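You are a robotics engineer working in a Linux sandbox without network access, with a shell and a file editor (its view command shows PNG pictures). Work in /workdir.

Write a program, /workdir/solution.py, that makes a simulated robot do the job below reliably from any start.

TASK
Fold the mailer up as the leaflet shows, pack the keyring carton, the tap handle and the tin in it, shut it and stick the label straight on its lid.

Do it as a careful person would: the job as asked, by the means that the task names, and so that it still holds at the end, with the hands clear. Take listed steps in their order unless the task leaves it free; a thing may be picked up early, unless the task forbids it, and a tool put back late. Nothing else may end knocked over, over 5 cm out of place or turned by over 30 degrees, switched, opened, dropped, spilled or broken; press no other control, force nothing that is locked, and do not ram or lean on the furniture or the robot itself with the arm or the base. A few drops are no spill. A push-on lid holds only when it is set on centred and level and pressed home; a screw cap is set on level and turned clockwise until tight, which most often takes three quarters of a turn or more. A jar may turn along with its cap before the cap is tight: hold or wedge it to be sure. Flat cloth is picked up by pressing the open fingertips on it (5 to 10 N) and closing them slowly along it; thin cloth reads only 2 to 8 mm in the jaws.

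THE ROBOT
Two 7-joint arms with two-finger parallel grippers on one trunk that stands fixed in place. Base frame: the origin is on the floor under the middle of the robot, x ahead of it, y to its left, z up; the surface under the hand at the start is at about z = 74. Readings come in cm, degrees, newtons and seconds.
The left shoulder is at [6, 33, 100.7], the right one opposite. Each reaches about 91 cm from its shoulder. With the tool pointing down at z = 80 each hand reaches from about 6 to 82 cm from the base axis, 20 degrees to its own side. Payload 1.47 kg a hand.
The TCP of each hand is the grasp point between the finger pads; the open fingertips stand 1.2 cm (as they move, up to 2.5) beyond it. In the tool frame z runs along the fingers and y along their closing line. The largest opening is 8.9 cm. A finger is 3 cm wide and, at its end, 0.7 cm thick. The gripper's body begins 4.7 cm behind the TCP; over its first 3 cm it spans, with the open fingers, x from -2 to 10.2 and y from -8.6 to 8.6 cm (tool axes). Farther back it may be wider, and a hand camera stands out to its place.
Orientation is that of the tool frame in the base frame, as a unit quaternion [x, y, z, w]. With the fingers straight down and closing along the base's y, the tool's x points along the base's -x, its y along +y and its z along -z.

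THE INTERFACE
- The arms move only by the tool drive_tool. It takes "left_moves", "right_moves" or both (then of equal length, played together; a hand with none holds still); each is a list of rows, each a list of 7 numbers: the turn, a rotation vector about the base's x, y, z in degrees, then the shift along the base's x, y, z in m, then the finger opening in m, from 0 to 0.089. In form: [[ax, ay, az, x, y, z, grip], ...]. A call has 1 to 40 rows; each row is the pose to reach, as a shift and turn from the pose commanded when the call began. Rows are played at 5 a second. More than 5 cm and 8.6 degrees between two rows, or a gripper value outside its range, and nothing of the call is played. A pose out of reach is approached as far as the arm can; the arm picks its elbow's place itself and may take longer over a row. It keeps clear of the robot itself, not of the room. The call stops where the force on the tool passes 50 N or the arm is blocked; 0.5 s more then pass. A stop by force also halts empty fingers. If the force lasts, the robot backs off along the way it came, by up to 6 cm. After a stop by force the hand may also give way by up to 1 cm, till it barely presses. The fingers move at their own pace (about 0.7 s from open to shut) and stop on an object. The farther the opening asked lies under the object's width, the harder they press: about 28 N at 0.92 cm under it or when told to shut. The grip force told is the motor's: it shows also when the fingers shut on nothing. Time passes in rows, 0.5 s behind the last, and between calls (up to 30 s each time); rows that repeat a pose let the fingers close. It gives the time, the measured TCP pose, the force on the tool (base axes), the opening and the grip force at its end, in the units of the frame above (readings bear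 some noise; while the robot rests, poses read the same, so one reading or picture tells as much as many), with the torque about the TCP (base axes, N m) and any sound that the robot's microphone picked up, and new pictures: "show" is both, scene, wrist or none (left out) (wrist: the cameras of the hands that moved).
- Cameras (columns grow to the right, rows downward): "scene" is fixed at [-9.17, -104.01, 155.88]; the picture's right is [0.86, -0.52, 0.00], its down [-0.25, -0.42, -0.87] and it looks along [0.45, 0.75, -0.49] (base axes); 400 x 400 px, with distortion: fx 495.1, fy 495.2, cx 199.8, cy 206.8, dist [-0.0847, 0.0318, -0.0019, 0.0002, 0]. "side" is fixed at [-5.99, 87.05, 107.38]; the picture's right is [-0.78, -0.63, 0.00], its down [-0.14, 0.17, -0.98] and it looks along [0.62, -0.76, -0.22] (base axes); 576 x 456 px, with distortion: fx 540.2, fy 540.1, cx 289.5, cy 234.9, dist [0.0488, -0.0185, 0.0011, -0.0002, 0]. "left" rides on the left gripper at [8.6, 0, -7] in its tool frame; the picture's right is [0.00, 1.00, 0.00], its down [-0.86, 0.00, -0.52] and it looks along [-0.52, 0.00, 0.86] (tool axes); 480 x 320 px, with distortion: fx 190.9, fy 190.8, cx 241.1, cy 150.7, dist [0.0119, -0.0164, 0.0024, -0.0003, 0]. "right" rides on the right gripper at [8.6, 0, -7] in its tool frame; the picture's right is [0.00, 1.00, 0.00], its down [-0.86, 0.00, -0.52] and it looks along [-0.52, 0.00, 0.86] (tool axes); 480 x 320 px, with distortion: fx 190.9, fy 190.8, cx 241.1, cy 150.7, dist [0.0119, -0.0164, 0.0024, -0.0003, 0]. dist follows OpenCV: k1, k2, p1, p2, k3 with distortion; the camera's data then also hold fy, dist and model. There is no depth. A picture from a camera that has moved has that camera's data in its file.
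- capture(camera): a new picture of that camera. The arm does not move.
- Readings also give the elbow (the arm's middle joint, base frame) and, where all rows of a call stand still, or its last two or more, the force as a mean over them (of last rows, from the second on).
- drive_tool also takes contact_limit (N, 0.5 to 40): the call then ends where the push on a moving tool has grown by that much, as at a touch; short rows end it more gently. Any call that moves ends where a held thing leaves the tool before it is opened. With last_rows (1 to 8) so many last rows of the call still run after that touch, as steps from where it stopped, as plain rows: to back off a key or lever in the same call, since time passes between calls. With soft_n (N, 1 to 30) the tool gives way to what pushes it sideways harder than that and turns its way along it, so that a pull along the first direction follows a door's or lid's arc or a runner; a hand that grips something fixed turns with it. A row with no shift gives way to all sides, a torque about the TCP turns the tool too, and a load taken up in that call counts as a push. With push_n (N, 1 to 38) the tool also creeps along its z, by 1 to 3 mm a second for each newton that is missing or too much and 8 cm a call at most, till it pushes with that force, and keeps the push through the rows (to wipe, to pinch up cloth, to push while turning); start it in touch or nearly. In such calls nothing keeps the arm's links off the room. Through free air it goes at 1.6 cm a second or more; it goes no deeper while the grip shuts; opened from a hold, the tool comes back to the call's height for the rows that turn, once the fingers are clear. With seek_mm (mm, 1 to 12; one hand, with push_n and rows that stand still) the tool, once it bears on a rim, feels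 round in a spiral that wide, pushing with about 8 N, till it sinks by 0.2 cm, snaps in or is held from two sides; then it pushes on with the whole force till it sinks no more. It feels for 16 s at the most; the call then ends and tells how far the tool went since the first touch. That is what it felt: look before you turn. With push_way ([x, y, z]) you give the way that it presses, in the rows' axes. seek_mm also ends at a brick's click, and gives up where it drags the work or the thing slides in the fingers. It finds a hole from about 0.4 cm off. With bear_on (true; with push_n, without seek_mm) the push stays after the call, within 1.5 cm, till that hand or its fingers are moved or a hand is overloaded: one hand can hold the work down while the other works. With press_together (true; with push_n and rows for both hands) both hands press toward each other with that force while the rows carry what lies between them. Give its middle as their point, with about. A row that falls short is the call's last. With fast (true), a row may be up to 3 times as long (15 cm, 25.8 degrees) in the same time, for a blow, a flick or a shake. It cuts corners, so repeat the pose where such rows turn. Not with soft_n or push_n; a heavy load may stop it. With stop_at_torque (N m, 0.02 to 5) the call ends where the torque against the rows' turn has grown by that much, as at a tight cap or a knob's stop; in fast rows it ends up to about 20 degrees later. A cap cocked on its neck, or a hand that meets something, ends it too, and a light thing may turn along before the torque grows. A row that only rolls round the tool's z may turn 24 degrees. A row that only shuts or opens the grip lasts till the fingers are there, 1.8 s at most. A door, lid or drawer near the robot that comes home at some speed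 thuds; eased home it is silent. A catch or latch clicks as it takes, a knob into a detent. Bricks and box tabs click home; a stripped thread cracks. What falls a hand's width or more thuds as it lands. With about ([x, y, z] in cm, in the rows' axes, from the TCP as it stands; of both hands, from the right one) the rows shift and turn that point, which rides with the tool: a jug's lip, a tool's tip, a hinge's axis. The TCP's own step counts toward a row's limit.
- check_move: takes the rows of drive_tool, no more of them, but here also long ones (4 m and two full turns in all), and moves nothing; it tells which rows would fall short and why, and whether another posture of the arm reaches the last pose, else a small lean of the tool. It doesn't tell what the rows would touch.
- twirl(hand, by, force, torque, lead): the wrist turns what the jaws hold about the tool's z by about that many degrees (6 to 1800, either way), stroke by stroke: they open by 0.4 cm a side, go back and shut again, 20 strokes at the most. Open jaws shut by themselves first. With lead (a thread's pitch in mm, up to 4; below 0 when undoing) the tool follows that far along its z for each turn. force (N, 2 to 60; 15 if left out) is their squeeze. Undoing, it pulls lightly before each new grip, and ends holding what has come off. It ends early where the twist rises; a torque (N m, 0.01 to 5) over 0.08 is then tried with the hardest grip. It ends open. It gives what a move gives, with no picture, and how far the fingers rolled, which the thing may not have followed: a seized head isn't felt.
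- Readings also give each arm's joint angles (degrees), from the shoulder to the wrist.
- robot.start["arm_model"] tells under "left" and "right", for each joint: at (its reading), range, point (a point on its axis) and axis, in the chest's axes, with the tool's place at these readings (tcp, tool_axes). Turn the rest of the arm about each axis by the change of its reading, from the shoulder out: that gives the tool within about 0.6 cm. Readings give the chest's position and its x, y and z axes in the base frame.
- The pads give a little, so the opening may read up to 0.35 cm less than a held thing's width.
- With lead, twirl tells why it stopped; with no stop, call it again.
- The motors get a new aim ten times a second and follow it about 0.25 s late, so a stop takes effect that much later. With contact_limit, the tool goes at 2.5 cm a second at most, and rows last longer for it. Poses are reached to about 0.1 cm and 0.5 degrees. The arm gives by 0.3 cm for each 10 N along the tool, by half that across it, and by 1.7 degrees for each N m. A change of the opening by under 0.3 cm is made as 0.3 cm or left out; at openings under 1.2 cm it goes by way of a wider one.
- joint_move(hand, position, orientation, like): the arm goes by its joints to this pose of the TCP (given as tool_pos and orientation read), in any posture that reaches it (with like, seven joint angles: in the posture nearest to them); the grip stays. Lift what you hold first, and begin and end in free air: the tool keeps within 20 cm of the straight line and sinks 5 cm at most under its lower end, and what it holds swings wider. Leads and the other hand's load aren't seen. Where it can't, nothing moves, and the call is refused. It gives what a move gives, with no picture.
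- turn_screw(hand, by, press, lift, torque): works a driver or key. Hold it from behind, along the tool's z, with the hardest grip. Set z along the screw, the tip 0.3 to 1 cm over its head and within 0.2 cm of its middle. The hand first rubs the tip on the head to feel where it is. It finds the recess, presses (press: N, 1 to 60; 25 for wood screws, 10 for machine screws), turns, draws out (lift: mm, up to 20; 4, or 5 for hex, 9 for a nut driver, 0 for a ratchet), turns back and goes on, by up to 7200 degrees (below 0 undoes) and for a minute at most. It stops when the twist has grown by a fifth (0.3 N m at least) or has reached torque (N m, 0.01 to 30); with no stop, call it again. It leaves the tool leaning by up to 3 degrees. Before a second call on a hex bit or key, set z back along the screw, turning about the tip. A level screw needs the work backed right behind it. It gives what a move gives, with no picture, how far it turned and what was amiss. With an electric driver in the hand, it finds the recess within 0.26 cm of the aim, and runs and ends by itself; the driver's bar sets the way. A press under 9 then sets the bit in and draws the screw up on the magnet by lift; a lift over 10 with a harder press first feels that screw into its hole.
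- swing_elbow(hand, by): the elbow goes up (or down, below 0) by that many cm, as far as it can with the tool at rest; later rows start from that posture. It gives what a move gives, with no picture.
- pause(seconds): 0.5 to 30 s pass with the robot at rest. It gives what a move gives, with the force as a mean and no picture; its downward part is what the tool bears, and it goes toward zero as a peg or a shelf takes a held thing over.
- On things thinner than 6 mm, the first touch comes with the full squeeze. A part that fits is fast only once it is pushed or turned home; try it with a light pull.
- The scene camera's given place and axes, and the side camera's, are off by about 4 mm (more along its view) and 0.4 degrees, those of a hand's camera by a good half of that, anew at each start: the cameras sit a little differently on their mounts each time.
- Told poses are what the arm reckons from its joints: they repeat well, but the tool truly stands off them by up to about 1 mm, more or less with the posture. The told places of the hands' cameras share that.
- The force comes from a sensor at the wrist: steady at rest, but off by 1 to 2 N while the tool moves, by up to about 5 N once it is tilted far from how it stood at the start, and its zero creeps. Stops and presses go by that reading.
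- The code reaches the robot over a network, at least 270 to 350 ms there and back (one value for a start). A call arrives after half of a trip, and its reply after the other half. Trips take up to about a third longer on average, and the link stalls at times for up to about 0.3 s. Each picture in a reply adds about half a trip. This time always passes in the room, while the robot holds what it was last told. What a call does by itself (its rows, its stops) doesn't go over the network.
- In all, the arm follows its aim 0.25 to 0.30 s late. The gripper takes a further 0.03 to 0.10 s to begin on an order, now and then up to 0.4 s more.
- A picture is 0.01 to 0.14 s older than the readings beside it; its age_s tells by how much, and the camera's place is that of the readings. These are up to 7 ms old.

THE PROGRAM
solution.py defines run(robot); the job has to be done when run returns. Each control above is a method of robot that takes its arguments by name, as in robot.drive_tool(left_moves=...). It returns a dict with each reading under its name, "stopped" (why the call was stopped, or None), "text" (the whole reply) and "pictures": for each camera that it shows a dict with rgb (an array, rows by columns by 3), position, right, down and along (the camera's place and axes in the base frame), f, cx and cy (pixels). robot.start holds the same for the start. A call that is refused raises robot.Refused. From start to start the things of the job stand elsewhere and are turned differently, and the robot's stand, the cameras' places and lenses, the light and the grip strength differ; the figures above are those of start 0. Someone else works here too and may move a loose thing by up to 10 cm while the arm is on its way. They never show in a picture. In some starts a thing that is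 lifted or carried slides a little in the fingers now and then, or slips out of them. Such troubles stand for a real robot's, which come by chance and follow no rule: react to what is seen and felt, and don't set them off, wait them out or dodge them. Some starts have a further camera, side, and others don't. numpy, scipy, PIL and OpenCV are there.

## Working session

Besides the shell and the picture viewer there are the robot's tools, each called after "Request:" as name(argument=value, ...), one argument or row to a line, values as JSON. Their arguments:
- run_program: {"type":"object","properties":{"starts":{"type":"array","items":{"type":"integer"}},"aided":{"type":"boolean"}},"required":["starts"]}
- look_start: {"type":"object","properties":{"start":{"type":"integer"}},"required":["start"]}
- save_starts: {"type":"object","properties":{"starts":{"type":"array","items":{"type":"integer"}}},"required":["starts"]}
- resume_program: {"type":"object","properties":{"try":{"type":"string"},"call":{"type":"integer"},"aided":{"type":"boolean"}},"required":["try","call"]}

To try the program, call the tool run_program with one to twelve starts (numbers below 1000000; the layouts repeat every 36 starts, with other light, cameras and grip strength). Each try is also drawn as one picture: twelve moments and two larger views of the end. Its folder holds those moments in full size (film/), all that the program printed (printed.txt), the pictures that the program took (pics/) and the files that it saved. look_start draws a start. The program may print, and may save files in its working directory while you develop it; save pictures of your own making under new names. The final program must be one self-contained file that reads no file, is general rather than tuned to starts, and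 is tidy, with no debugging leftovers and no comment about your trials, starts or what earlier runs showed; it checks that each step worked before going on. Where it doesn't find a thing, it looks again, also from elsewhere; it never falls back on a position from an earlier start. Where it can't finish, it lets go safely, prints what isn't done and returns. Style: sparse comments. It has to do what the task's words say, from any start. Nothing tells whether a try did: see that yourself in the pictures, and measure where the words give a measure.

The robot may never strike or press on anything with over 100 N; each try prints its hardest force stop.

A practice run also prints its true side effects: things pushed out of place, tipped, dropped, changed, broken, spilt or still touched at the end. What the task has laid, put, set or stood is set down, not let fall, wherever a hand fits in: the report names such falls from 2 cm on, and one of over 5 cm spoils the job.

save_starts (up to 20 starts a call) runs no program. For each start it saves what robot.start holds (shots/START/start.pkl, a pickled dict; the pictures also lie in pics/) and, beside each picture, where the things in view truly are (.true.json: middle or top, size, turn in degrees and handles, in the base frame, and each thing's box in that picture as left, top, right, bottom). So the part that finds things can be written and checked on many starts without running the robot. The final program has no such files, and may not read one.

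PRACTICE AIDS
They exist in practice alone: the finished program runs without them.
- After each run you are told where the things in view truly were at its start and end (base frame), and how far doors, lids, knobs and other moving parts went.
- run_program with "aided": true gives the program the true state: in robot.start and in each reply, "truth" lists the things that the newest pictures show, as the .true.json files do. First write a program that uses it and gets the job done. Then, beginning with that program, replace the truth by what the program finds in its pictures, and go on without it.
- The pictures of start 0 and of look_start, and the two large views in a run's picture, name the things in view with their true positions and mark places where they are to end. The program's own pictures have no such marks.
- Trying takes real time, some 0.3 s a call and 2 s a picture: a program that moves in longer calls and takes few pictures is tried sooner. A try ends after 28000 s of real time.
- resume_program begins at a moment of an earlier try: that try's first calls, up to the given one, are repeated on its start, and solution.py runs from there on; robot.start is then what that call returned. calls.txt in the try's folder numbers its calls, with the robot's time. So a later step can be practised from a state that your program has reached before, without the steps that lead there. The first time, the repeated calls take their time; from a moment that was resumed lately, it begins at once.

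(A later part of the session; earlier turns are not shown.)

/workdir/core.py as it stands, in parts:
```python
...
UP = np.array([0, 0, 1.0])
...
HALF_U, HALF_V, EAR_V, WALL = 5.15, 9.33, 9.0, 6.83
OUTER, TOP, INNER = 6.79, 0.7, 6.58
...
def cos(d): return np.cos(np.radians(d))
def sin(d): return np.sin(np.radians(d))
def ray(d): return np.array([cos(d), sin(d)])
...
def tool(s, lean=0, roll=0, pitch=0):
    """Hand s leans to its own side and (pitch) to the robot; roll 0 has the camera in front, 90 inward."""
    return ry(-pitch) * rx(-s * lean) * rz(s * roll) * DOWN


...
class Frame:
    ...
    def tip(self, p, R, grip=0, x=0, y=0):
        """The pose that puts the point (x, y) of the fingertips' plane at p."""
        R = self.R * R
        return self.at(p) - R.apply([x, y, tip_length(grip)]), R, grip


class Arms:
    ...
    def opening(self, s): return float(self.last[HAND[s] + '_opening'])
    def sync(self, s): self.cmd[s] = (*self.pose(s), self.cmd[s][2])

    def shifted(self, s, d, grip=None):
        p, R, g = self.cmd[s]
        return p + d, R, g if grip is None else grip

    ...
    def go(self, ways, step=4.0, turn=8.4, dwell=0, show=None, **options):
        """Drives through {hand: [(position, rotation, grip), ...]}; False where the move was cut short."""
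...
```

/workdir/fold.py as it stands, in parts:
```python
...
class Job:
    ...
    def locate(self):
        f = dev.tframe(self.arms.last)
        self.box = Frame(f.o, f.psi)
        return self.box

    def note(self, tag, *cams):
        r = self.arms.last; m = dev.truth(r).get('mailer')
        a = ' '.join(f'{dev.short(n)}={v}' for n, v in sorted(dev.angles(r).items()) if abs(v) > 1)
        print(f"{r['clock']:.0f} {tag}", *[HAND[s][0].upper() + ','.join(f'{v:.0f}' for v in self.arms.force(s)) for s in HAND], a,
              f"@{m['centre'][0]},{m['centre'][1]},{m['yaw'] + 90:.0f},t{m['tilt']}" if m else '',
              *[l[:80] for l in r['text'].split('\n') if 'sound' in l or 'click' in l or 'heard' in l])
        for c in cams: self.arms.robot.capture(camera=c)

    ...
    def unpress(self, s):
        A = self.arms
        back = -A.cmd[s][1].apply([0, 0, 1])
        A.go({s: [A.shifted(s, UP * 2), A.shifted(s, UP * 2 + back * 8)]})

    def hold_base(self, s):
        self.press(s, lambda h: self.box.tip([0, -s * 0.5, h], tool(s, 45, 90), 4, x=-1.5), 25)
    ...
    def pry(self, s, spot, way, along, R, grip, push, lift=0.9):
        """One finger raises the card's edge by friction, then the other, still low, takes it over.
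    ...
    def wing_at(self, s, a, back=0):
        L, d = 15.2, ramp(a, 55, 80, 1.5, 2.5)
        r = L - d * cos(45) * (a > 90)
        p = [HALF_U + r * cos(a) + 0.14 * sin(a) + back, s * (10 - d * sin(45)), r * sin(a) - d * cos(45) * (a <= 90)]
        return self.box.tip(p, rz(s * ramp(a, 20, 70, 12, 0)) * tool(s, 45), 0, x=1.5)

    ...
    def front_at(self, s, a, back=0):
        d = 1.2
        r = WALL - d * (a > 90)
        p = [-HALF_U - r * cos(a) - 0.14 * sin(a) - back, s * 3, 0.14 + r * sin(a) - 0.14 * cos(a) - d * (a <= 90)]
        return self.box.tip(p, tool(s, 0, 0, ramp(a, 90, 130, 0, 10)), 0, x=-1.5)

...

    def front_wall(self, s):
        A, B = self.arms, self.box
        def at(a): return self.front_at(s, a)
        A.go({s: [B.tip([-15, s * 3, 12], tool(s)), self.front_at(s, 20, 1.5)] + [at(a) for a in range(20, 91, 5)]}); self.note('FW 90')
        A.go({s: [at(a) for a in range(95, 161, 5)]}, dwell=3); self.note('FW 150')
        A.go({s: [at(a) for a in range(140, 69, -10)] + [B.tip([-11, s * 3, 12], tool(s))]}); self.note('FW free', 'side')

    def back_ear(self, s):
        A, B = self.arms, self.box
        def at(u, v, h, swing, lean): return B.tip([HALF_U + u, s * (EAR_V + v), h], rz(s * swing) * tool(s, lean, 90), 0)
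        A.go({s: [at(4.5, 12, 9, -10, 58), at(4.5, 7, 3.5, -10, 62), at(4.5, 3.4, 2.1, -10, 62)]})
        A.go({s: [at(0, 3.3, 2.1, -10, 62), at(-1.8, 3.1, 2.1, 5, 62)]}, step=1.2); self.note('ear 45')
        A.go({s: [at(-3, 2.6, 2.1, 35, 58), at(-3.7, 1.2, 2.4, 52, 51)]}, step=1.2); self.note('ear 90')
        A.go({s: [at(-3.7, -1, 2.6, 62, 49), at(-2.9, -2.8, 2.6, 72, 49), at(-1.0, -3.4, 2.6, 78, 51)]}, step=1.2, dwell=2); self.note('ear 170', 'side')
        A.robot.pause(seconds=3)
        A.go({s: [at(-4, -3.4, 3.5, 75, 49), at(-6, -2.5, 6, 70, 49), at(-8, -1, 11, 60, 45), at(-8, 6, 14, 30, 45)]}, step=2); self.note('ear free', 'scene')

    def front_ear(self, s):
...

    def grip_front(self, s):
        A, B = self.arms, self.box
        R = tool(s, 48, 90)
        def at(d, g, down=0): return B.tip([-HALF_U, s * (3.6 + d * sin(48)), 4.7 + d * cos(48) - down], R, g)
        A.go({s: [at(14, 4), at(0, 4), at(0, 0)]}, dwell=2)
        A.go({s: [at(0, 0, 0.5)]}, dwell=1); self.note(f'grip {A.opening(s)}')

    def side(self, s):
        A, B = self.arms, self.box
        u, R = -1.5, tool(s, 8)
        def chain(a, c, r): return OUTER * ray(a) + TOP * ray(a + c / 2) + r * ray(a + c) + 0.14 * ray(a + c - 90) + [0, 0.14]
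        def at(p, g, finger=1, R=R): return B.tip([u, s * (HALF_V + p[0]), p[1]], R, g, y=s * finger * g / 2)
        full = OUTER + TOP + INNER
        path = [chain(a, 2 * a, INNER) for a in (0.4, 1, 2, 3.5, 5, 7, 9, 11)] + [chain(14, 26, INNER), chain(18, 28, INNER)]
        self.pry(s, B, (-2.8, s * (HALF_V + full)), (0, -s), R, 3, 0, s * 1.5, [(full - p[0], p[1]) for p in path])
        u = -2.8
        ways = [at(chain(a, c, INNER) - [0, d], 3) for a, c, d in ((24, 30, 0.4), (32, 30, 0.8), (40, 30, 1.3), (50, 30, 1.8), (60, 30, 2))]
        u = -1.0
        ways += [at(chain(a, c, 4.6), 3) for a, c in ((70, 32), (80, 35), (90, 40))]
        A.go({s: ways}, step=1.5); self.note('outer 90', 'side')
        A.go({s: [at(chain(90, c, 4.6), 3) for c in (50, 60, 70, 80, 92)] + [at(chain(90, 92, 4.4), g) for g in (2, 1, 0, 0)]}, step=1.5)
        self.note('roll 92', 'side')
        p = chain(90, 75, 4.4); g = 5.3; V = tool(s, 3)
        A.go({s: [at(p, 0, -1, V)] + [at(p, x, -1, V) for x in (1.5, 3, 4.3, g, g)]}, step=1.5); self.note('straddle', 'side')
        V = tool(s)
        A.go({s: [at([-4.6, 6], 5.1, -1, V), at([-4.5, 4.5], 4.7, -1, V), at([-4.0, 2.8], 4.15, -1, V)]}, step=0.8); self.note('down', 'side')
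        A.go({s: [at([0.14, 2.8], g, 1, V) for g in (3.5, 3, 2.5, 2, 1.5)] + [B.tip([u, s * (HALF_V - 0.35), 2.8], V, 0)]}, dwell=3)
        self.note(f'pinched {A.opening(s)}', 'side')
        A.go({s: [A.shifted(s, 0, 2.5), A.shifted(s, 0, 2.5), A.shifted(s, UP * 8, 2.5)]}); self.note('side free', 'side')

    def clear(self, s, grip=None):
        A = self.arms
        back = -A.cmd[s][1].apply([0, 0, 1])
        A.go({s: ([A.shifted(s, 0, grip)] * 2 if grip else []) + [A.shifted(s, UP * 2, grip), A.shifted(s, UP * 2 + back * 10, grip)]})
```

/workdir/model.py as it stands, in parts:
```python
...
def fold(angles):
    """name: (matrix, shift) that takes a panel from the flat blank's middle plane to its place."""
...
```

Request:
resume_program(
  try="runs/025_start0",
  call=33,
  aided=true,
)

```text
start 0: the program ran to its end; ended at 114 s after 19 calls; force stops 1, the hardest at 50 N; side effects: so box right inner is still touched; picture: runs/027_start0/film.png
truly, at the start (base frame, cm): mailer middle [41.9, -0.4, 74.1], turned -100.0 degrees; keyring carton middle [64.9, 17.5, 74.8], turned 1.0 degrees; mailer inside top [42.3, -0.4, 74.3], turned -100.0 degrees; tap handle middle [52.5, 32.3, 74.9], turned 118.0 degrees; tin middle [35.6, 27.1, 74.9], turned 21.0 degrees; label middle [54.5, -34.6, 81.6], turned -61.0 degrees; mailer right outer wall middle [39.7, -12.9, 74.1], turned to -0.0 degrees (shut 90.0, open 0.0); mailer left inner wall middle [45.3, 19.5, 74.1], turned to -0.0 degrees (shut 90.0, open 0.0); mailer right front ear middle [31.7, -10.0, 74.1], turned to -0.0 degrees (shut 90.0, open 0.0); mailer right wall top middle [39.0, -16.6, 74.1], turned to -0.0 degrees (shut 90.0, open 0.0); mailer right inner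 wall middle [38.4, -20.2, 74.1], turned to -0.0 degrees (shut 90.0, open 0.0); mailer left wall top middle [44.7, 15.9, 74.1], turned to -0.0 degrees (shut 90.0, open 0.0); mailer right back ear middle [48.2, -12.9, 74.1], turned to 0.0 degrees (shut 90.0, open 0.0); mailer front wall middle [33.5, 1.1, 74.1], turned to 0.0 degrees (shut 90.0, open 0.0); mailer back wall middle [50.3, -1.8, 74.1], turned to -0.0 degrees (shut 90.0, open 0.0); mailer left outer wall middle [44.1, 12.2, 74.1], turned to -0.0 degrees (shut 90.0, open 0.0)
truly, at the end (base frame, cm): mailer middle [41.3, 0.9, 74.2], turned -103.0 degrees; keyring carton middle [64.9, 17.5, 74.8], turned 1.0 degrees; mailer inside top [41.7, 0.8, 74.3], turned -103.0 degrees; tap handle middle [52.5, 32.3, 74.9], turned 118.0 degrees; tin middle [35.6, 27.1, 74.9], turned 21.0 degrees; label middle [54.5, -34.6, 81.6], turned -62.0 degrees; mailer right inner wall middle [36.6, -18.7, 74.1], turned to 0.9 degrees (shut 90.0, open 0.0); mailer right wall top middle [37.4, -15.1, 74.1], turned to -0.8 degrees (shut 90.0, open 0.0); mailer right outer wall middle [38.3, -11.5, 74.1], turned to -0.0 degrees (shut 90.0, open 0.0); mailer right front ear middle [30.9, -8.2, 75.8], turned to 0.0 degrees (shut 90.0, open 0.0); mailer right back ear middle [44.1, -9.0, 78.1], turned to 91.3 degrees (shut 90.0, open 0.0); mailer left front ear middle [36.1, 13.7, 75.8], turned to 0.1 degrees (shut 90.0, open 0.0); mailer left wall top middle [45.1, 16.9, 74.2], turned to -0.1 degrees (shut 90.0, open 0.0); mailer left back ear middle [48.3, 8.4, 78.1], turned to 92.3 degrees (shut 90.0, open 0.0); mailer right lid wing middle [50.1, -12.2, 83.9], turned to 1.3 degrees (shut 90.0, open 0.0); mailer left inner wall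 middle [46.0, 20.5, 74.2], turned to 0.1 degrees (shut 90.0, open 0.0)
truly, parts that move: mailer right outer wall turns from 90 (shut) to 0 (open) degrees: -0 at the start, -0 to 0.6 on the way, -0 at the end; mailer left inner wall turns from 90 (shut) to 0 (open) degrees: -0 at the start, -0 to 1 on the way, 0.1 at the end; mailer right front ear turns from 90 (shut) to 0 (open) degrees: -0 at the start, -0 to -0 on the way, 0 at the end; mailer right wall top turns from 90 (shut) to 0 (open) degrees: -0 at the start, -0.8 to -0 on the way, -0.8 at the end; mailer right inner wall turns from 90 (shut) to 0 (open) degrees: -0 at the start, -0 to 0.9 on the way, 0.9 at the end; mailer left wall top turns from 90 (shut) to 0 (open) degrees: -0 at the start, -0.9 to -0 on the way, -0.1 at the end; mailer right back ear turns from 90 (shut) to 0 (open) degrees: 0 at the start, -16.9 to 156.2 on the way, 91.3 at the end; mailer front wall turns from 90 (shut) to 0 (open) degrees: 0 at the start, 0 to 65.1 on the way, 30 at the end
CUT stopped in row 14 (right hand): the force on the tool passed its limit at 50 N (the readings are from after the stop); the commanded pose is now the measured one []
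76 ear 45 L0,1,5 R1,-2,0 LBE=-5 RBE=30 @41.5,0.0,-13,t0
78 ear 90 L-0,1,5 R-1,-2,0 LBE=-5 RBE=65 @40.4,0.7,-18,t1
80 ear 170 L1,1,5 R-0,0,1 BW=50 LBE=-5 RBE=156 @41.6,0.8,-14,t0
89 ear free L0,1,5 R0,0,0 LBE=-5 RBE=91 @41.6,0.7,-14,t0
95 held L-0,-0,-0 R-0,-4,24 LBE=-5 RBE=91 @41.6,0.8,-14,t0
99 ear 45 L1,-0,-1 R0,-3,23 LBE=37 RBE=91 @41.2,0.9,-13,t0
101 ear 90 L1,2,-1 R0,-2,23 LBE=89 RBE=91 @41.2,0.9,-13,t0
105 ear 170 L-1,0,0 R-0,-3,24 BW=56 LBE=159 RBE=91 @41.3,0.9,-13,t0
113 ear free L0,0,-0 R1,-2,22 LBE=92 RBE=91 @41.3,0.9,-13,t0
```

View /workdir/runs/027_start0/film.png

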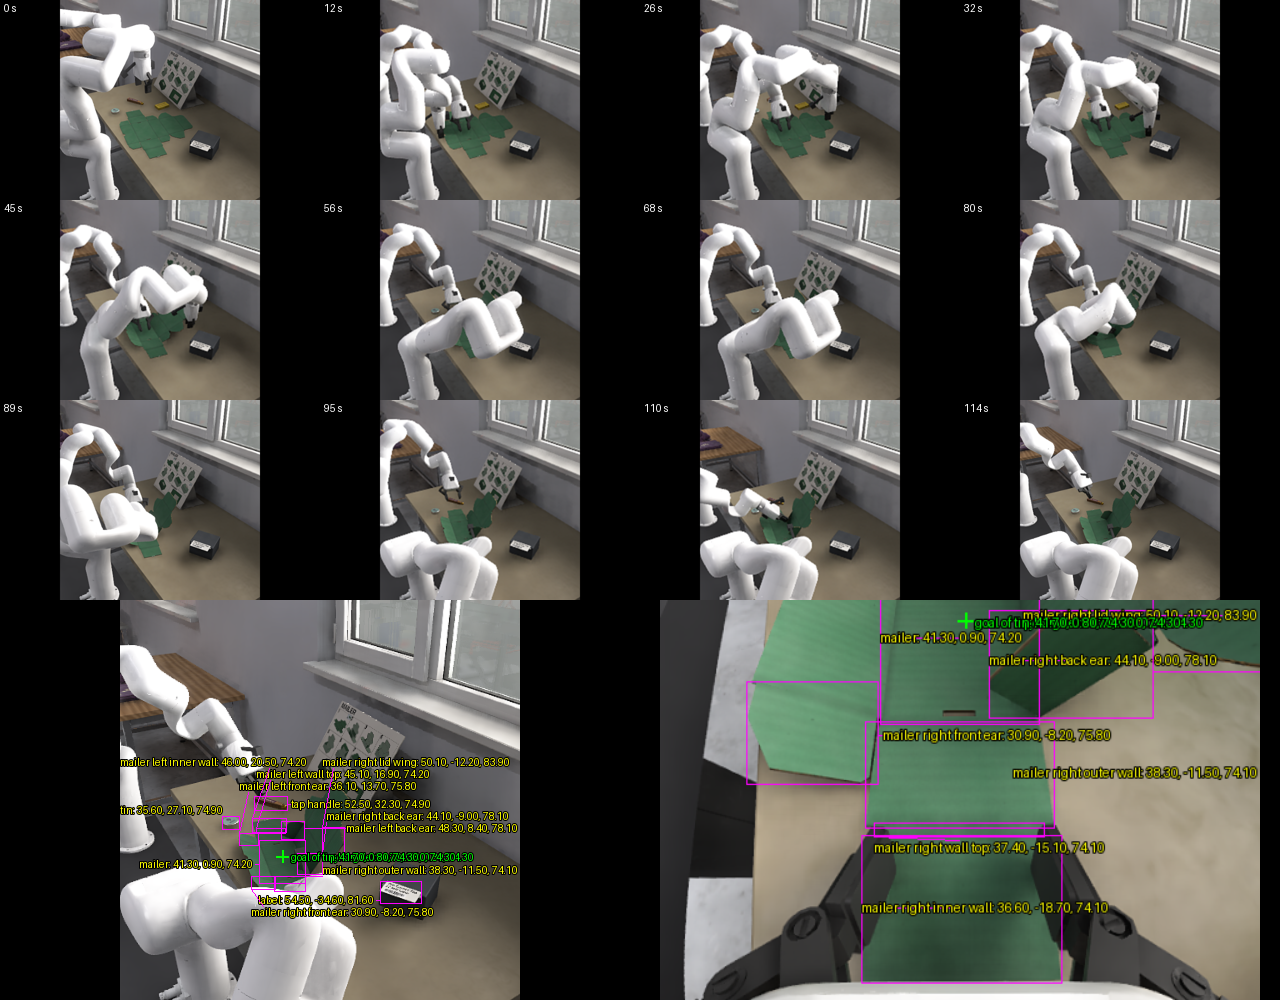

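```bash
cd /workdir
python3 - <<'E'
s=open('/workdir/fold.py').read()
s=s.replace("[at(4.5, 12, 9, -10, 58), at(4.5, 7, 3.5, -10, 62), at(4.5, 3.4, 2.1, -10, 62)]","[at(4.5, 11, 9, -8, 50), at(4.5, 7, 4, -8, 54), at(4.5, 3.5, 2.1, -8, 54)]")
s=s.replace("[at(0, 3.3, 2.1, -10, 62), at(-1.8, 3.1, 2.1, 5, 62)]","[at(0, 3.5, 2.1, -8, 54), at(-1.8, 3.2, 2.1, 8, 55)]").replace("at(-3, 2.6, 2.1, 35, 58)","at(-3, 2.6, 2.1, 35, 56)").replace("at(-1.0, -3.4, 2.6, 78, 51)","at(-1.2, -3.4, 2.3, 78, 51)")
i=s.index('    def front_wall'); j=s.index('    def back_ear')
s=s[:i]+'''    def front_wall(self, s):
        A, B = self.arms, self.box
        def at(a): return self.front_at(s, a)
        A.go({s: [B.tip([-15, s * 3, 12], tool(s)), self.front_at(s, 20, 1.5)] + [at(a) for a in range(20, 136, 5)]}, dwell=8); self.note('FW 135')
        A.go({s: [at(a) for a in range(125, 59, -10)] + [B.tip([-11, s * 8, 13], tool(s, 10))]}); self.note('FW free', 'side')

'''+s[j:]
i=s.index('    def grip_front'); j=s.index('    def clear')
s=s[:i]+'''    def grip_front(self, s):
        A, B = self.arms, self.box
        R = tool(s, 46, 90)
        def at(d, g, out=0, down=0): return B.tip([-HALF_U - out, s * (4.2 + d * sin(46)), 4.7 + d * cos(46) - down], R, g)
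        A.go({s: [at(14, 5, 1), at(0, 5, 1), at(0, 2, 0.2), at(0, 0)]}, dwell=3)
        A.go({s: [at(0, 0, 0, 0.5)]}, dwell=1); self.note(f'grip {A.opening(s)}')

    def side(self, s):
        A, B = self.arms, self.box
        def chain(a, c, r=INNER): return OUTER * ray(a) + TOP * ray(a + c / 2) + r * ray(a + c) + 0.14 * ray(a + c - 90) + [0, 0.14]
        full = OUTER + TOP + INNER
        pose, tilt = self.pry(s, (-2, s * (HALF_V + full)), (0, -s), (1, 0), tool(s, 0, 90), 3.6, 7, 0.8)
        def arc(a, c, drop):
            p = chain(a, c)
            return pose(np.array([0, s * (p[0] - full), p[1] - drop]), tilt)
        A.go({s: [arc(a, c, 0.3) for a, c in ((2, 5), (3, 9), (4, 14), (6, 22))]}, step=0.7); self.note('side 6/22')
        A.go({s: [arc(a, c, d) for a, c, d in ((9, 32, 0.4), (12, 42, 0.6), (20, 46, 1), (30, 46, 1.6))]}, step=1); self.note('side 30/46', 'side')
        def at(a, c, roll, g=0, r=4.6):
            p = chain(a, c, r) + [1.5 * sin(roll) + 0.4 * cos(roll), 0]
            return B.tip([-1, s * (HALF_V + p[0]), p[1]], tool(s, 5, roll, 8), g)
        A.go({s: [at(42, 44, 90, 2), at(55, 42, 75), at(68, 40, 50), at(80, 40, 25), at(90, 40, 0)]}, step=1.5); self.note('outer 90', 'side')
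        A.go({s: [at(90, c, 0, 0, 4.4) for c in (50, 60, 70, 80, 92)]}, step=1, dwell=2); self.note('roll 92', 'side')
        def jaw(v, h, g, finger=-1, lean=0): return B.tip([-0.6, s * (HALF_V + v), h], tool(s, lean, 0, 5), g, y=s * finger * g / 2)
        p = chain(90, 78, 4.2)
        A.go({s: [jaw(*p, g) for g in (0, 1.5, 3, 4.3, 5.6, 5.6)]}, step=1.5); self.note('straddle', 'side')
        A.go({s: [jaw(-4.5, 6, 5.4), jaw(-4.4, 4.5, 4.7), jaw(-3.9, 2.8, 4.1)]}, step=0.8); self.note('down', 'side')
        A.go({s: [jaw(0.14, 2.8, g, 1) for g in (3.5, 3, 2.5, 2, 1.5)] + [jaw(0.14, 2.8, 0.6, 1)]}, dwell=3)
        self.note(f'pinched {A.opening(s)}', 'side')
        A.go({s: [A.shifted(s, 0, 2.5), A.shifted(s, 0, 2.5), A.shifted(s, UP * 8, 2.5)]}); self.note('side free', 'side', 'scene')

'''+s[j:]
open('/workdir/fold.py','w').write(s)
E
cat > solution.py <<'E'
import sys; sys.path.insert(0,'/workdir')
from fold import *
def run(robot):
    J=Job(robot); A=J.arms
    A.go({-1:[A.shifted(-1,-UP*0.6)]},dwell=1); J.note('re')
    J.front_wall(1); J.unpress(-1); B=J.locate()
    J.grip_front(-1); J.locate()
    J.front_ear(1); B=J.locate()
    A.go({1:[B.tip([-3,23,12],tool(1,0,45),3.6)]})
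    J.side(1)
E
cat runs/027_start0/calls.txt | tail -5
```

```text
48 105.4 s drive_tool
49 105.8 s capture
50 109.8 s pause
51 113.0 s drive_tool
52 113.3 s capture
```

```bash
cd /workdir && python3 - <<'E'
s=open('/workdir/fold.py').read()
s=s.replace("A.go({s: [A.shifted(s, UP * 2), A.shifted(s, UP * 2 + back * 8)]})\n\n    def hold_base","A.go({s: [A.shifted(s, UP * 2), A.shifted(s, UP * 2 + back * 8)]}, dwell=1)\n        A.sync(s)\n\n    def hold_base")
open('/workdir/fold.py','w').write(s)
E
sed -i "/J.note('re')/d" solution.py
```

```text
(no output)
```

Request:
resume_program(
  try="runs/027_start0",
  call=52,
  aided=true,
)

```text
start 0: the program ran to its end; ended at 187 s after 36 calls; force stops 1, the hardest at 50 N; side effects: so box front is still touched; picture: runs/028_start0/film.png
truly, at the start (base frame, cm): mailer middle [41.9, -0.4, 74.1], turned -100.0 degrees; keyring carton middle [64.9, 17.5, 74.8], turned 1.0 degrees; mailer inside top [42.3, -0.4, 74.3], turned -100.0 degrees; tap handle middle [52.5, 32.3, 74.9], turned 118.0 degrees; tin middle [35.6, 27.1, 74.9], turned 21.0 degrees; label middle [54.5, -34.6, 81.6], turned -61.0 degrees; mailer right outer wall middle [39.7, -12.9, 74.1], turned to -0.0 degrees (shut 90.0, open 0.0); mailer left inner wall middle [45.3, 19.5, 74.1], turned to -0.0 degrees (shut 90.0, open 0.0); mailer right front ear middle [31.7, -10.0, 74.1], turned to -0.0 degrees (shut 90.0, open 0.0); mailer right wall top middle [39.0, -16.6, 74.1], turned to -0.0 degrees (shut 90.0, open 0.0); mailer right inner wall middle [38.4, -20.2, 74.1], turned to -0.0 degrees (shut 90.0, open 0.0); mailer left wall top middle [44.7, 15.9, 74.1], turned to -0.0 degrees (shut 90.0, open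 0.0); mailer right back ear middle [48.2, -12.9, 74.1], turned to 0.0 degrees (shut 90.0, open 0.0); mailer front wall middle [33.5, 1.1, 74.1], turned to 0.0 degrees (shut 90.0, open 0.0); mailer back wall middle [50.3, -1.8, 74.1], turned to -0.0 degrees (shut 90.0, open 0.0); mailer left outer wall middle [44.1, 12.2, 74.1], turned to -0.0 degrees (shut 90.0, open 0.0)
truly, at the end (base frame, cm): mailer middle [41.6, 0.5, 74.1], turned -104.0 degrees; keyring carton middle [64.9, 17.5, 74.8], turned 1.0 degrees; mailer inside top [42.0, 0.4, 74.3], turned -104.0 degrees; tap handle middle [52.5, 32.3, 74.9], turned 118.0 degrees; tin middle [35.6, 27.1, 74.9], turned 21.0 degrees; label middle [54.5, -34.6, 81.6], turned -62.0 degrees; mailer right front ear middle [33.8, -9.1, 77.4], turned to 0.0 degrees (shut 90.0, open 0.0); mailer front wall middle [36.6, 1.8, 77.5], turned to 89.3 degrees (shut 90.0, open 0.0); mailer left front ear middle [41.0, 9.8, 77.4], turned to 93.6 degrees (shut 90.0, open 0.0); mailer left back ear middle [48.5, 8.0, 78.1], turned to 92.2 degrees (shut 90.0, open 0.0); mailer right outer wall middle [38.5, -11.8, 74.2], turned to 0.3 degrees (shut 90.0, open 0.0); mailer right back ear middle [44.1, -9.3, 78.1], turned to 91.2 degrees (shut 90.0, open 0.0); mailer left lid wing middle [55.0, 8.2, 84.3], turned to 0.1 degrees (shut 90.0, open 0.0); mailer left outer wall middle [44.8, 12.8, 74.9], turned to 12.4 degrees (shut 90.0, open 0.0); mailer right wall top middle [37.5, -15.5, 74.2], turned to -0.6 degrees (shut 90.0, open 0.0); mailer left wall top middle [45.6, 16.3, 75.8], turned to 26.8 degrees (shut 90.0, open 0.0)
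truly, parts that move: mailer right outer wall turns from 90 (shut) to 0 (open) degrees: -0 at the start, -0 to 0.5 on the way, 0.3 at the end; mailer left inner wall turns from 90 (shut) to 0 (open) degrees: -0 at the start, -0 to 15.3 on the way, 2 at the end; mailer right front ear turns from 90 (shut) to 0 (open) degrees: -0 at the start, -0 to -0 on the way, 0 at the end; mailer right wall top turns from 90 (shut) to 0 (open) degrees: -0 at the start, -0.8 to -0 on the way, -0.6 at the end; mailer right inner wall turns from 90 (shut) to 0 (open) degrees: -0 at the start, -0 to 0.9 on the way, 0.5 at the end; mailer left wall top turns from 90 (shut) to 0 (open) degrees: -0 at the start, -0.9 to 48.2 on the way, 26.8 at the end; mailer right back ear turns from 90 (shut) to 0 (open) degrees: 0 at the start, -5.4 to 156.2 on the way, 91.2 at the end; mailer front wall turns from 90 (shut) to 0 (open) degrees: 0 at the start, 0 to 132 on the way, 89.3 at the end
125 FW 135 L-1,0,2 R1,-1,23 BW=56 FW=132 LBE=92 RBE=91 @41.5,0.9,-14,t0
128 FW free L-0,-0,-0 R0,-2,24 FW=72 LBE=92 RBE=91 @41.5,0.9,-14,t0
135 grip 0.29 L0,-0,-0 R-1,-0,18 BW=59 FW=89 RBE=91 @41.6,0.6,-14,t0
140 ear 100 L0,2,-1 R-0,-1,17 FW=89 LBE=92 LFE=97 RBE=91 @41.7,0.5,-15,t0
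142 ear 160 L1,-1,-0 R-1,-1,18 BW=59 FW=89 LBE=92 LFE=171 RBE=91 @41.6,0.5,-14,t0
149 ear free L0,-0,-0 R-1,-1,18 BW=59 FW=89 LBE=92 LFE=99 RBE=91 @41.6,0.6,-14,t0
157 edge 0.06 0.07 L2,7,4 R-0,-0,14 BW=59 FW=89 LFE=99 RBE=91 @41.6,0.6,-14,t0
159 unloaded L4,8,-0 R-1,-2,16 BW=59 FW=89 LFE=99 RBE=91 @41.6,0.5,-14,t0
161 nudged L3,4,-0 R-2,-3,17 BW=59 FW=89 LFE=99 LIW=2 LOW=2 LWT=2 RBE=91 @41.6,0.5,-14,t0
162 handed L2,5,-0 R-1,-2,16 BW=59 FW=89 LFE=99 LIW=2 LOW=2 LWT=3 RBE=91 @41.6,0.5,-14,t0
164 side 6/22 L1,4,0 R-1,-2,15 BW=59 FW=89 LFE=99 LIW=12 LOW=6 LWT=13 RBE=91 @41.6,0.5,-14,t0
167 side 30/46 L-0,2,0 R-1,-2,15 FW=89 LBE=92 LFE=99 LIW=15 LOW=19 LWT=48 RBE=91 @41.6,0.5,-14,t0
171 outer 90 L-0,-0,-0 R-2,-2,15 BW=60 FW=89 LBE=92 LFE=99 LOW=12 RBE=91 @41.6,0.5,-14,t0
174 roll 92 L0,0,-0 R-1,-2,16 BW=60 FW=89 LBE=92 LFE=99 LOW=12 RBE=91 @41.6,0.5,-14,t0
176 straddle L-0,-0,0 R-1,-2,16 BW=60 FW=89 LBE=92 LFE=99 LOW=12 LWT=27 RBE=91 @41.6,0.5,-14,t0
180 down L0,0,-0 R-1,-2,16 BW=60 FW=89 LBE=92 LFE=99 LIW=2 LOW=12 LWT=27 RBE=91 @41.6,0.5,-14,t0
183 pinched 0.61 L-0,-0,-0 R-1,-2,16 BW=60 FW=89 LBE=92 LFE=94 LIW=2 LOW=12 LWT=27 RBE=91 @41.6,0.5,-14,t0
186 side free L0,0,0 R-0,-1,15 FW=89 LBE=92 LFE=94 LOW=12 LWT=27 RBE=91 @41.6,0.5,-14,t0
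```

```bash
cd /workdir
grep -n "" runs/028_start0/calls.txt | sed -n 60,76p
python3 - <<'E'
s=open('/workdir/fold.py').read()
i=s.index('    def side(self, s):'); j=s.index('    def clear')
s=s[:i]+'''    def side(self, s):
        A, B = self.arms, self.box
        def chain(a, c, r=INNER):
            return OUTER * ray(a) + TOP * ray(a + min(0.7 * c, 90)) + r * ray(a + c) + 0.14 * ray(a + c - 90) + [0, 0.14]
        full = OUTER + TOP + INNER
        pose, tilt = self.pry(s, (1.5, s * (HALF_V + full)), (0, -s), (-1, 0), tool(s, 0, 90), 3.6, 7, 0.8)
        def arc(a, c, lean=tilt, yaw=-4):
            p = chain(a, c)
            return pose(np.array([0, s * (p[0] - full), p[1] - 0.3]), lean, yaw)
        A.go({s: [arc(a, c) for a, c in ((2, 5), (3, 9), (4, 14), (6, 22), (10, 30), (16, 36))]}, step=0.8); self.note('side 16/36')
        A.go({s: [arc(18, 36, -28), arc(18, 36, -28, 0), arc(18, 36, -28, 4)]}); self.note('deeper')
        def at(a, c, roll, g=0, u=-1, pitch=8):
            p = chain(a, c) - [0, 2.5] if a + c < 90 else chain(a, c, 4.1)
            return B.tip([u, s * (HALF_V + p[0] + 1.5 * sin(roll) + 0.4 * cos(roll)), p[1]], tool(s, 0, roll, pitch), g)
        A.go({s: [at(30, 38, 90, 3.6, 0, 18), at(42, 40, 90, 3.6, -0.5, 8), at(52, 42, 90, 2)]}, step=1.2); self.note('side 52/42', 'side')
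        A.go({s: [at(62, 42, 75), at(72, 42, 50), at(82, 42, 25), at(90, 42, 0)]}, step=1.2); self.note('outer 90', 'side')
        A.go({s: [at(90, c, 0) for c in (50, 60, 70, 80, 92)]}, step=1, dwell=2); self.note('roll 92', 'side')
        def jaw(v, h, g, finger=-1, lean=0): return B.tip([-0.6, s * (HALF_V + v), h], tool(s, lean, 0, 5), g, y=s * finger * g / 2)
        p = chain(90, 80, 4.1)
        A.go({s: [jaw(*p, g) for g in (0, 1.5, 3, 4.3, 5.6, 5.6)]}, step=1.5); self.note('straddle', 'side')
        A.go({s: [jaw(-4.5, 6, 5.4), jaw(-4.4, 4.5, 4.7), jaw(-3.9, 2.8, 4.1)]}, step=0.8); self.note('down', 'side')
        A.go({s: [jaw(0.14, 2.8, g, 1) for g in (3.5, 3, 2.5, 2, 1.5)] + [jaw(0.14, 2.8, 0.6, 1)]}, dwell=3)
        self.note(f'pinched {A.opening(s)}', 'side')
        A.go({s: [A.shifted(s, 0, 2.5), A.shifted(s, 0, 2.5), A.shifted(s, UP * 8, 2.5)]}); self.note('side free', 'side', 'scene')

'''+s[j:]
open('/workdir/fold.py','w').write(s)
E
cat > solution.py <<'E'
import sys; sys.path.insert(0,'/workdir')
from fold import *
def run(robot):
    J=Job(robot); A=J.arms; B=J.box
    A.go({1:[B.tip([-3,23,12],tool(1,0,45),3.6)]})
    J.side(1)
E
```

```text
60:60 137.2 s drive_tool
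61:61 140.0 s drive_tool
62:62 142.4 s drive_tool
63:63 142.8 s capture
64:64 146.8 s pause
65:65 149.4 s drive_tool
66:66 149.7 s capture
67:67 152.2 s drive_tool
68:68 155.0 s drive_tool
69:69 157.4 s drive_tool
70:70 158.7 s drive_tool
71:71 160.7 s drive_tool
72:72 162.0 s drive_tool
73:73 164.4 s drive_tool
74:74 167.0 s drive_tool
75:75 167.4 s capture
76:76 171.0 s drive_tool
```

Request:
resume_program(
  try="runs/028_start0",
  call=66,
  aided=true,
)

```text
start 0: the program ran to its end; ended at 189 s after 23 calls; force stops 0; side effects: so box front is still touched; picture: runs/029_start0/film.png
truly, at the start (base frame, cm): mailer middle [41.9, -0.4, 74.1], turned -100.0 degrees; keyring carton middle [64.9, 17.5, 74.8], turned 1.0 degrees; mailer inside top [42.3, -0.4, 74.3], turned -100.0 degrees; tap handle middle [52.5, 32.3, 74.9], turned 118.0 degrees; tin middle [35.6, 27.1, 74.9], turned 21.0 degrees; label middle [54.5, -34.6, 81.6], turned -61.0 degrees; mailer right outer wall middle [39.7, -12.9, 74.1], turned to -0.0 degrees (shut 90.0, open 0.0); mailer left inner wall middle [45.3, 19.5, 74.1], turned to -0.0 degrees (shut 90.0, open 0.0); mailer right front ear middle [31.7, -10.0, 74.1], turned to -0.0 degrees (shut 90.0, open 0.0); mailer right wall top middle [39.0, -16.6, 74.1], turned to -0.0 degrees (shut 90.0, open 0.0); mailer right inner wall middle [38.4, -20.2, 74.1], turned to -0.0 degrees (shut 90.0, open 0.0); mailer left wall top middle [44.7, 15.9, 74.1], turned to -0.0 degrees (shut 90.0, open 0.0); mailer right back ear middle [48.2, -12.9, 74.1], turned to 0.0 degrees (shut 90.0, open 0.0); mailer front wall middle [33.5, 1.1, 74.1], turned to 0.0 degrees (shut 90.0, open 0.0); mailer back wall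 middle [50.3, -1.8, 74.1], turned to -0.0 degrees (shut 90.0, open 0.0); mailer left outer wall middle [44.1, 12.2, 74.1], turned to -0.0 degrees (shut 90.0, open 0.0)
truly, at the end (base frame, cm): mailer middle [41.6, 0.5, 74.1], turned -104.0 degrees; keyring carton middle [64.9, 17.5, 74.8], turned 1.0 degrees; mailer inside top [42.0, 0.4, 74.3], turned -104.0 degrees; tap handle middle [52.5, 32.3, 74.9], turned 118.0 degrees; tin middle [35.6, 27.1, 74.9], turned 21.0 degrees; label middle [54.5, -34.6, 81.6], turned -62.0 degrees; mailer left wall top middle [43.9, 9.2, 81.1], turned to 70.9 degrees (shut 90.0, open 0.0); mailer right front ear middle [33.8, -9.1, 77.4], turned to 0.0 degrees (shut 90.0, open 0.0); mailer front wall middle [36.6, 1.8, 77.5], turned to 89.3 degrees (shut 90.0, open 0.0); mailer left inner wall middle [43.8, 8.9, 77.9], turned to 108.2 degrees (shut 90.0, open 0.0); mailer left outer wall middle [44.0, 9.6, 77.6], turned to 89.9 degrees (shut 90.0, open 0.0); mailer left front ear middle [41.0, 10.0, 77.4], turned to 89.5 degrees (shut 90.0, open 0.0); mailer right back ear middle [43.9, -9.3, 78.1], turned to 91.2 degrees (shut 90.0, open 0.0); mailer left back ear middle [48.4, 8.1, 78.1], turned to 89.9 degrees (shut 90.0, open 0.0); mailer right outer wall middle [38.5, -11.8, 74.2], turned to 0.3 degrees (shut 90.0, open 0.0); mailer left lid wing middle [54.6, 8.2, 84.5], turned to 0.1 degrees (shut 90.0, open 0.0)
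truly, parts that move: mailer right outer wall turns from 90 (shut) to 0 (open) degrees: -0 at the start, -0 to 0.3 on the way, 0.3 at the end; mailer left inner wall turns from 90 (shut) to 0 (open) degrees: -0 at the start, -0 to 110 on the way, 108.2 at the end; mailer right front ear turns from 90 (shut) to 0 (open) degrees: -0 at the start, -0 to -0 on the way, 0 at the end; mailer right wall top turns from 90 (shut) to 0 (open) degrees: -0 at the start, -0.8 to -0 on the way, -0.6 at the end; mailer right inner wall turns from 90 (shut) to 0 (open) degrees: -0 at the start, -0 to 0.9 on the way, 0.5 at the end; mailer left wall top turns from 90 (shut) to 0 (open) degrees: -0 at the start, -0.1 to 82.3 on the way, 70.9 at the end; mailer right back ear turns from 90 (shut) to 0 (open) degrees: 0 at the start, 0 to 91.3 on the way, 91.2 at the end; mailer front wall turns from 90 (shut) to 0 (open) degrees: 0 at the start, 0 to 132 on the way, 89.3 at the end
158 edge 0.03 0.13 L1,8,6 R-1,-1,16 BW=59 FW=89 LFE=99 RBE=91 @41.7,0.6,-14,t0
159 unloaded L2,6,-0 R-0,-1,16 BW=59 FW=89 LFE=99 RBE=91 @41.6,0.5,-14,t0
161 nudged L1,6,-0 R-1,-1,15 BW=59 FW=89 LFE=99 LIW=2 LOW=2 LWT=3 RBE=91 @41.6,0.5,-14,t0
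162 handed L1,4,0 R-1,-2,15 BW=59 FW=89 LFE=99 LIW=3 LOW=2 LWT=3 RBE=91 @41.6,0.5,-14,t0
165 side 16/36 L0,1,-0 R-0,-2,15 BW=59 FW=89 LFE=99 LIW=13 LOW=19 LWT=22 RBE=91 @41.6,0.5,-14,t0
168 deeper L2,2,1 R-1,-3,14 BW=60 FW=89 LFE=99 LIW=15 LOW=16 LWT=31 RBE=91 @41.6,0.5,-14,t0
170 side 52/42 L1,1,1 R-1,-3,15 FW=89 LBE=92 LFE=99 LIW=11 LOW=47 LWT=45 RBE=91 @41.6,0.5,-14,t0
174 outer 90 L0,1,0 R-1,-2,14 FW=89 LBE=92 LFE=99 LIW=8 LOW=91 LWT=38 RBE=91 @41.6,0.5,-14,t0
176 roll 92 L0,0,2 R-1,-3,16 BW=62 FW=89 LBE=92 LFE=99 LIW=12 LOW=91 LWT=81 RBE=91 @41.6,0.5,-14,t0
179 straddle L-0,-0,1 R-1,-2,14 FW=89 LBE=91 LFE=99 LIW=9 LOW=84 LWT=80 RBE=91 @41.6,0.5,-14,t0
182 down L1,4,5 R-1,-2,14 BW=62 FW=89 LBE=93 LFE=100 LIW=60 LOW=91 LWT=82 RBE=91 @41.6,0.5,-14,t0
186 pinched 0.97 L2,4,4 R-1,-2,13 BW=62 FW=89 LBE=90 LFE=90 LIW=110 LOW=90 LWT=70 RBE=91 @41.6,0.5,-14,t0
188 side free L0,0,-0 R-1,-3,16 FW=89 LBE=90 LFE=90 LIW=108 LOW=90 LWT=71 RBE=91 @41.6,0.5,-14,t0
```

```bash
cd /workdir && cat > crop.py <<'E'
import sys,glob
from PIL import Image, ImageDraw
run=glob.glob(f'runs/{sys.argv[1]}*')[0]; n=int(sys.argv[2]); box=tuple(map(int,sys.argv[3].split(','))); sc=float(sys.argv[4]); fs=sys.argv[5:]
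if fs[0].startswith('last'):
    _,cam,k=fs[0].split(':'); fs=sorted(glob.glob(f'{run}/pics/*_{cam}.png'))[-int(k):]
else: fs=[f'{run}/pics/{f}.png' for f in fs]
w,h=int((box[2]-box[0])*sc),int((box[3]-box[1])*sc)
M=Image.new('RGB',(w*n,h*((len(fs)+n-1)//n)))
for k,f in enumerate(fs):
    i=Image.open(f).convert('RGB').crop(box).resize((w,h),Image.LANCZOS); ImageDraw.Draw(i).text((3,3),f.split('/')[-1],fill=(255,255,0)); M.paste(i,((k%n)*w,(k//n)*h))
M.save('/tmp/m.png')
E
python3 crop.py 029 3 240,150,490,360 1.8 last:side:6; tail -3 runs/029_start0/calls.txt
```

```text
87 188.1 s drive_tool
88 188.4 s capture
89 188.9 s capture
```

View /tmp/m.png

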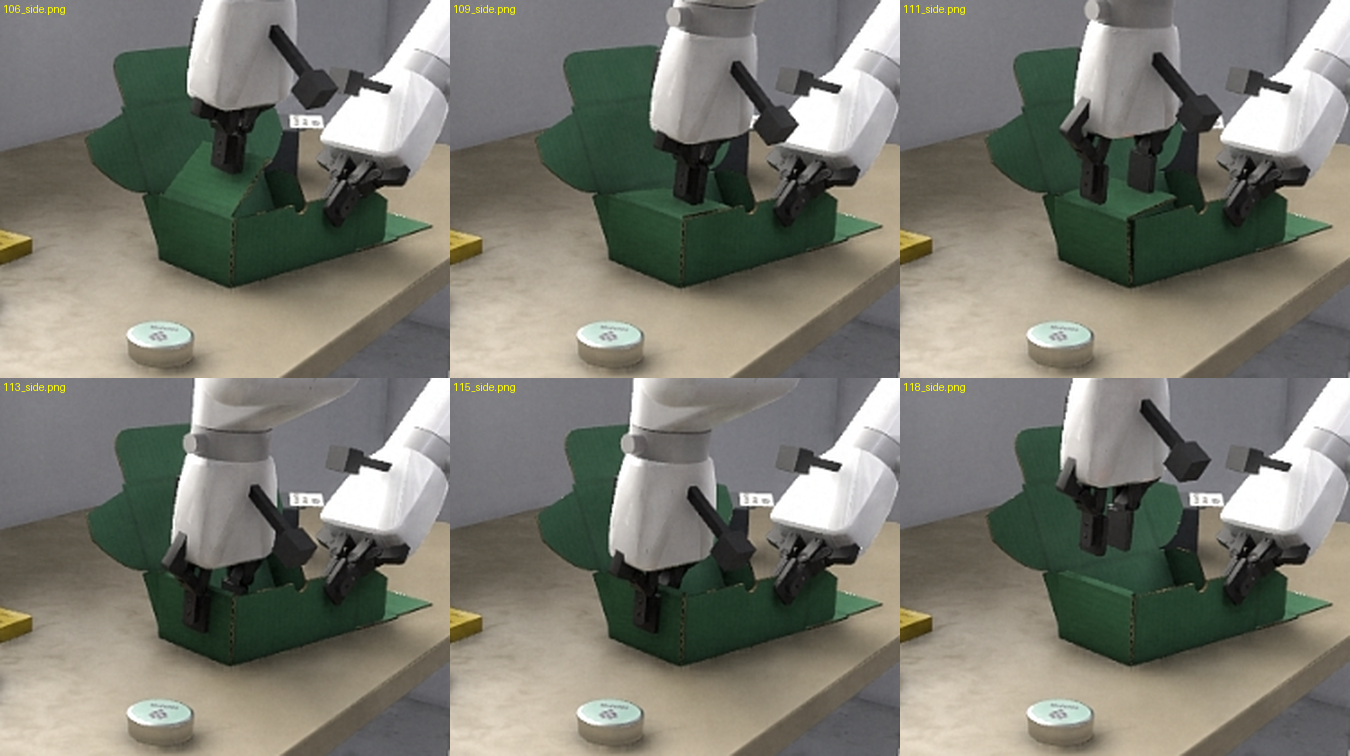

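```bash
cd /workdir && cat > solution.py <<'E'
import sys; sys.path.insert(0,'/workdir')
from fold import *
def run(robot):
    J=Job(robot); A=J.arms; B=J.box; s=1
    print([l[:200] for l in robot.start['text'].split('\n') if not l.startswith(('left_','right_','truth','chest'))], list(robot.start.keys()))
    A.go({s:[A.shifted(s,UP*3,2.5)]})
    A.go({s:[A.shifted(s,0,2.5), A.shifted(s,UP*8,2.5)]})
    A.go({s:[B.tip([0,22,16],tool(s,30),0),B.tip([17,22,14],tool(s,45),0),J.wing_at(s,55,2)]})
    for a in (65,75,85,95,105,115):
        A.go({s:[J.wing_at(s,a-5),J.wing_at(s,a)]},dwell=1); robot.capture(camera='side'); J.note(f'push {a}')
    A.go({s:[J.wing_at(s,a) for a in range(105,59,-10)]},dwell=1); A.last=robot.capture(camera='scene'); J.note('free','side')
E
sed -n 82,89p runs/029_start0/calls.txt
```

```text
82 179.3 s capture
83 181.9 s drive_tool
84 182.2 s capture
85 185.6 s drive_tool
86 185.9 s capture
87 188.1 s drive_tool
88 188.4 s capture
89 188.9 s capture
```

```bash
cd /workdir && cat > solution.py <<'E'
import sys; sys.path.insert(0,'/workdir')
from fold import *
def extra(r): return [l[:200] for l in r['text'].split('\n') if not l.startswith(('left','right','truth','chest','clock'))]
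def run(robot):
    J=Job(robot); A=J.arms; B=J.box; s=1
    def jaw(v, h, g, finger=-1, lean=0): return B.tip([-0.6, s * (HALF_V + v), h], tool(s, lean, 0, 5), g, y=s * finger * g / 2)
    for g in (3,2,1.5,1.2,0.6):
        A.go({s: [jaw(0.14, 2.8, g, 1)]}, dwell=2); J.note(f'g {g} {A.opening(s)} {A.last["left_finger_force"]}'); print(extra(A.last))
    print(list(A.last.keys()))
    A.go({s:[A.shifted(s,0,2.5),A.shifted(s,0,2.5), A.shifted(s,UP*10,2.5)]})
    A.go({s:[B.tip([0,22,16],tool(s,30),0),B.tip([17,22,14],tool(s,45),0),J.wing_at(s,55,2)]})
    for a in (65,75,85,95,105,115):
        A.go({s:[J.wing_at(s,a-5),J.wing_at(s,a)]},dwell=1); A.last=robot.capture(camera='side'); J.note(f'push {a}')
    A.go({s:[J.wing_at(s,a) for a in range(105,59,-10)]},dwell=1); A.last=robot.capture(camera='scene'); J.note('free','side')
E
```

```text
(no output)
```

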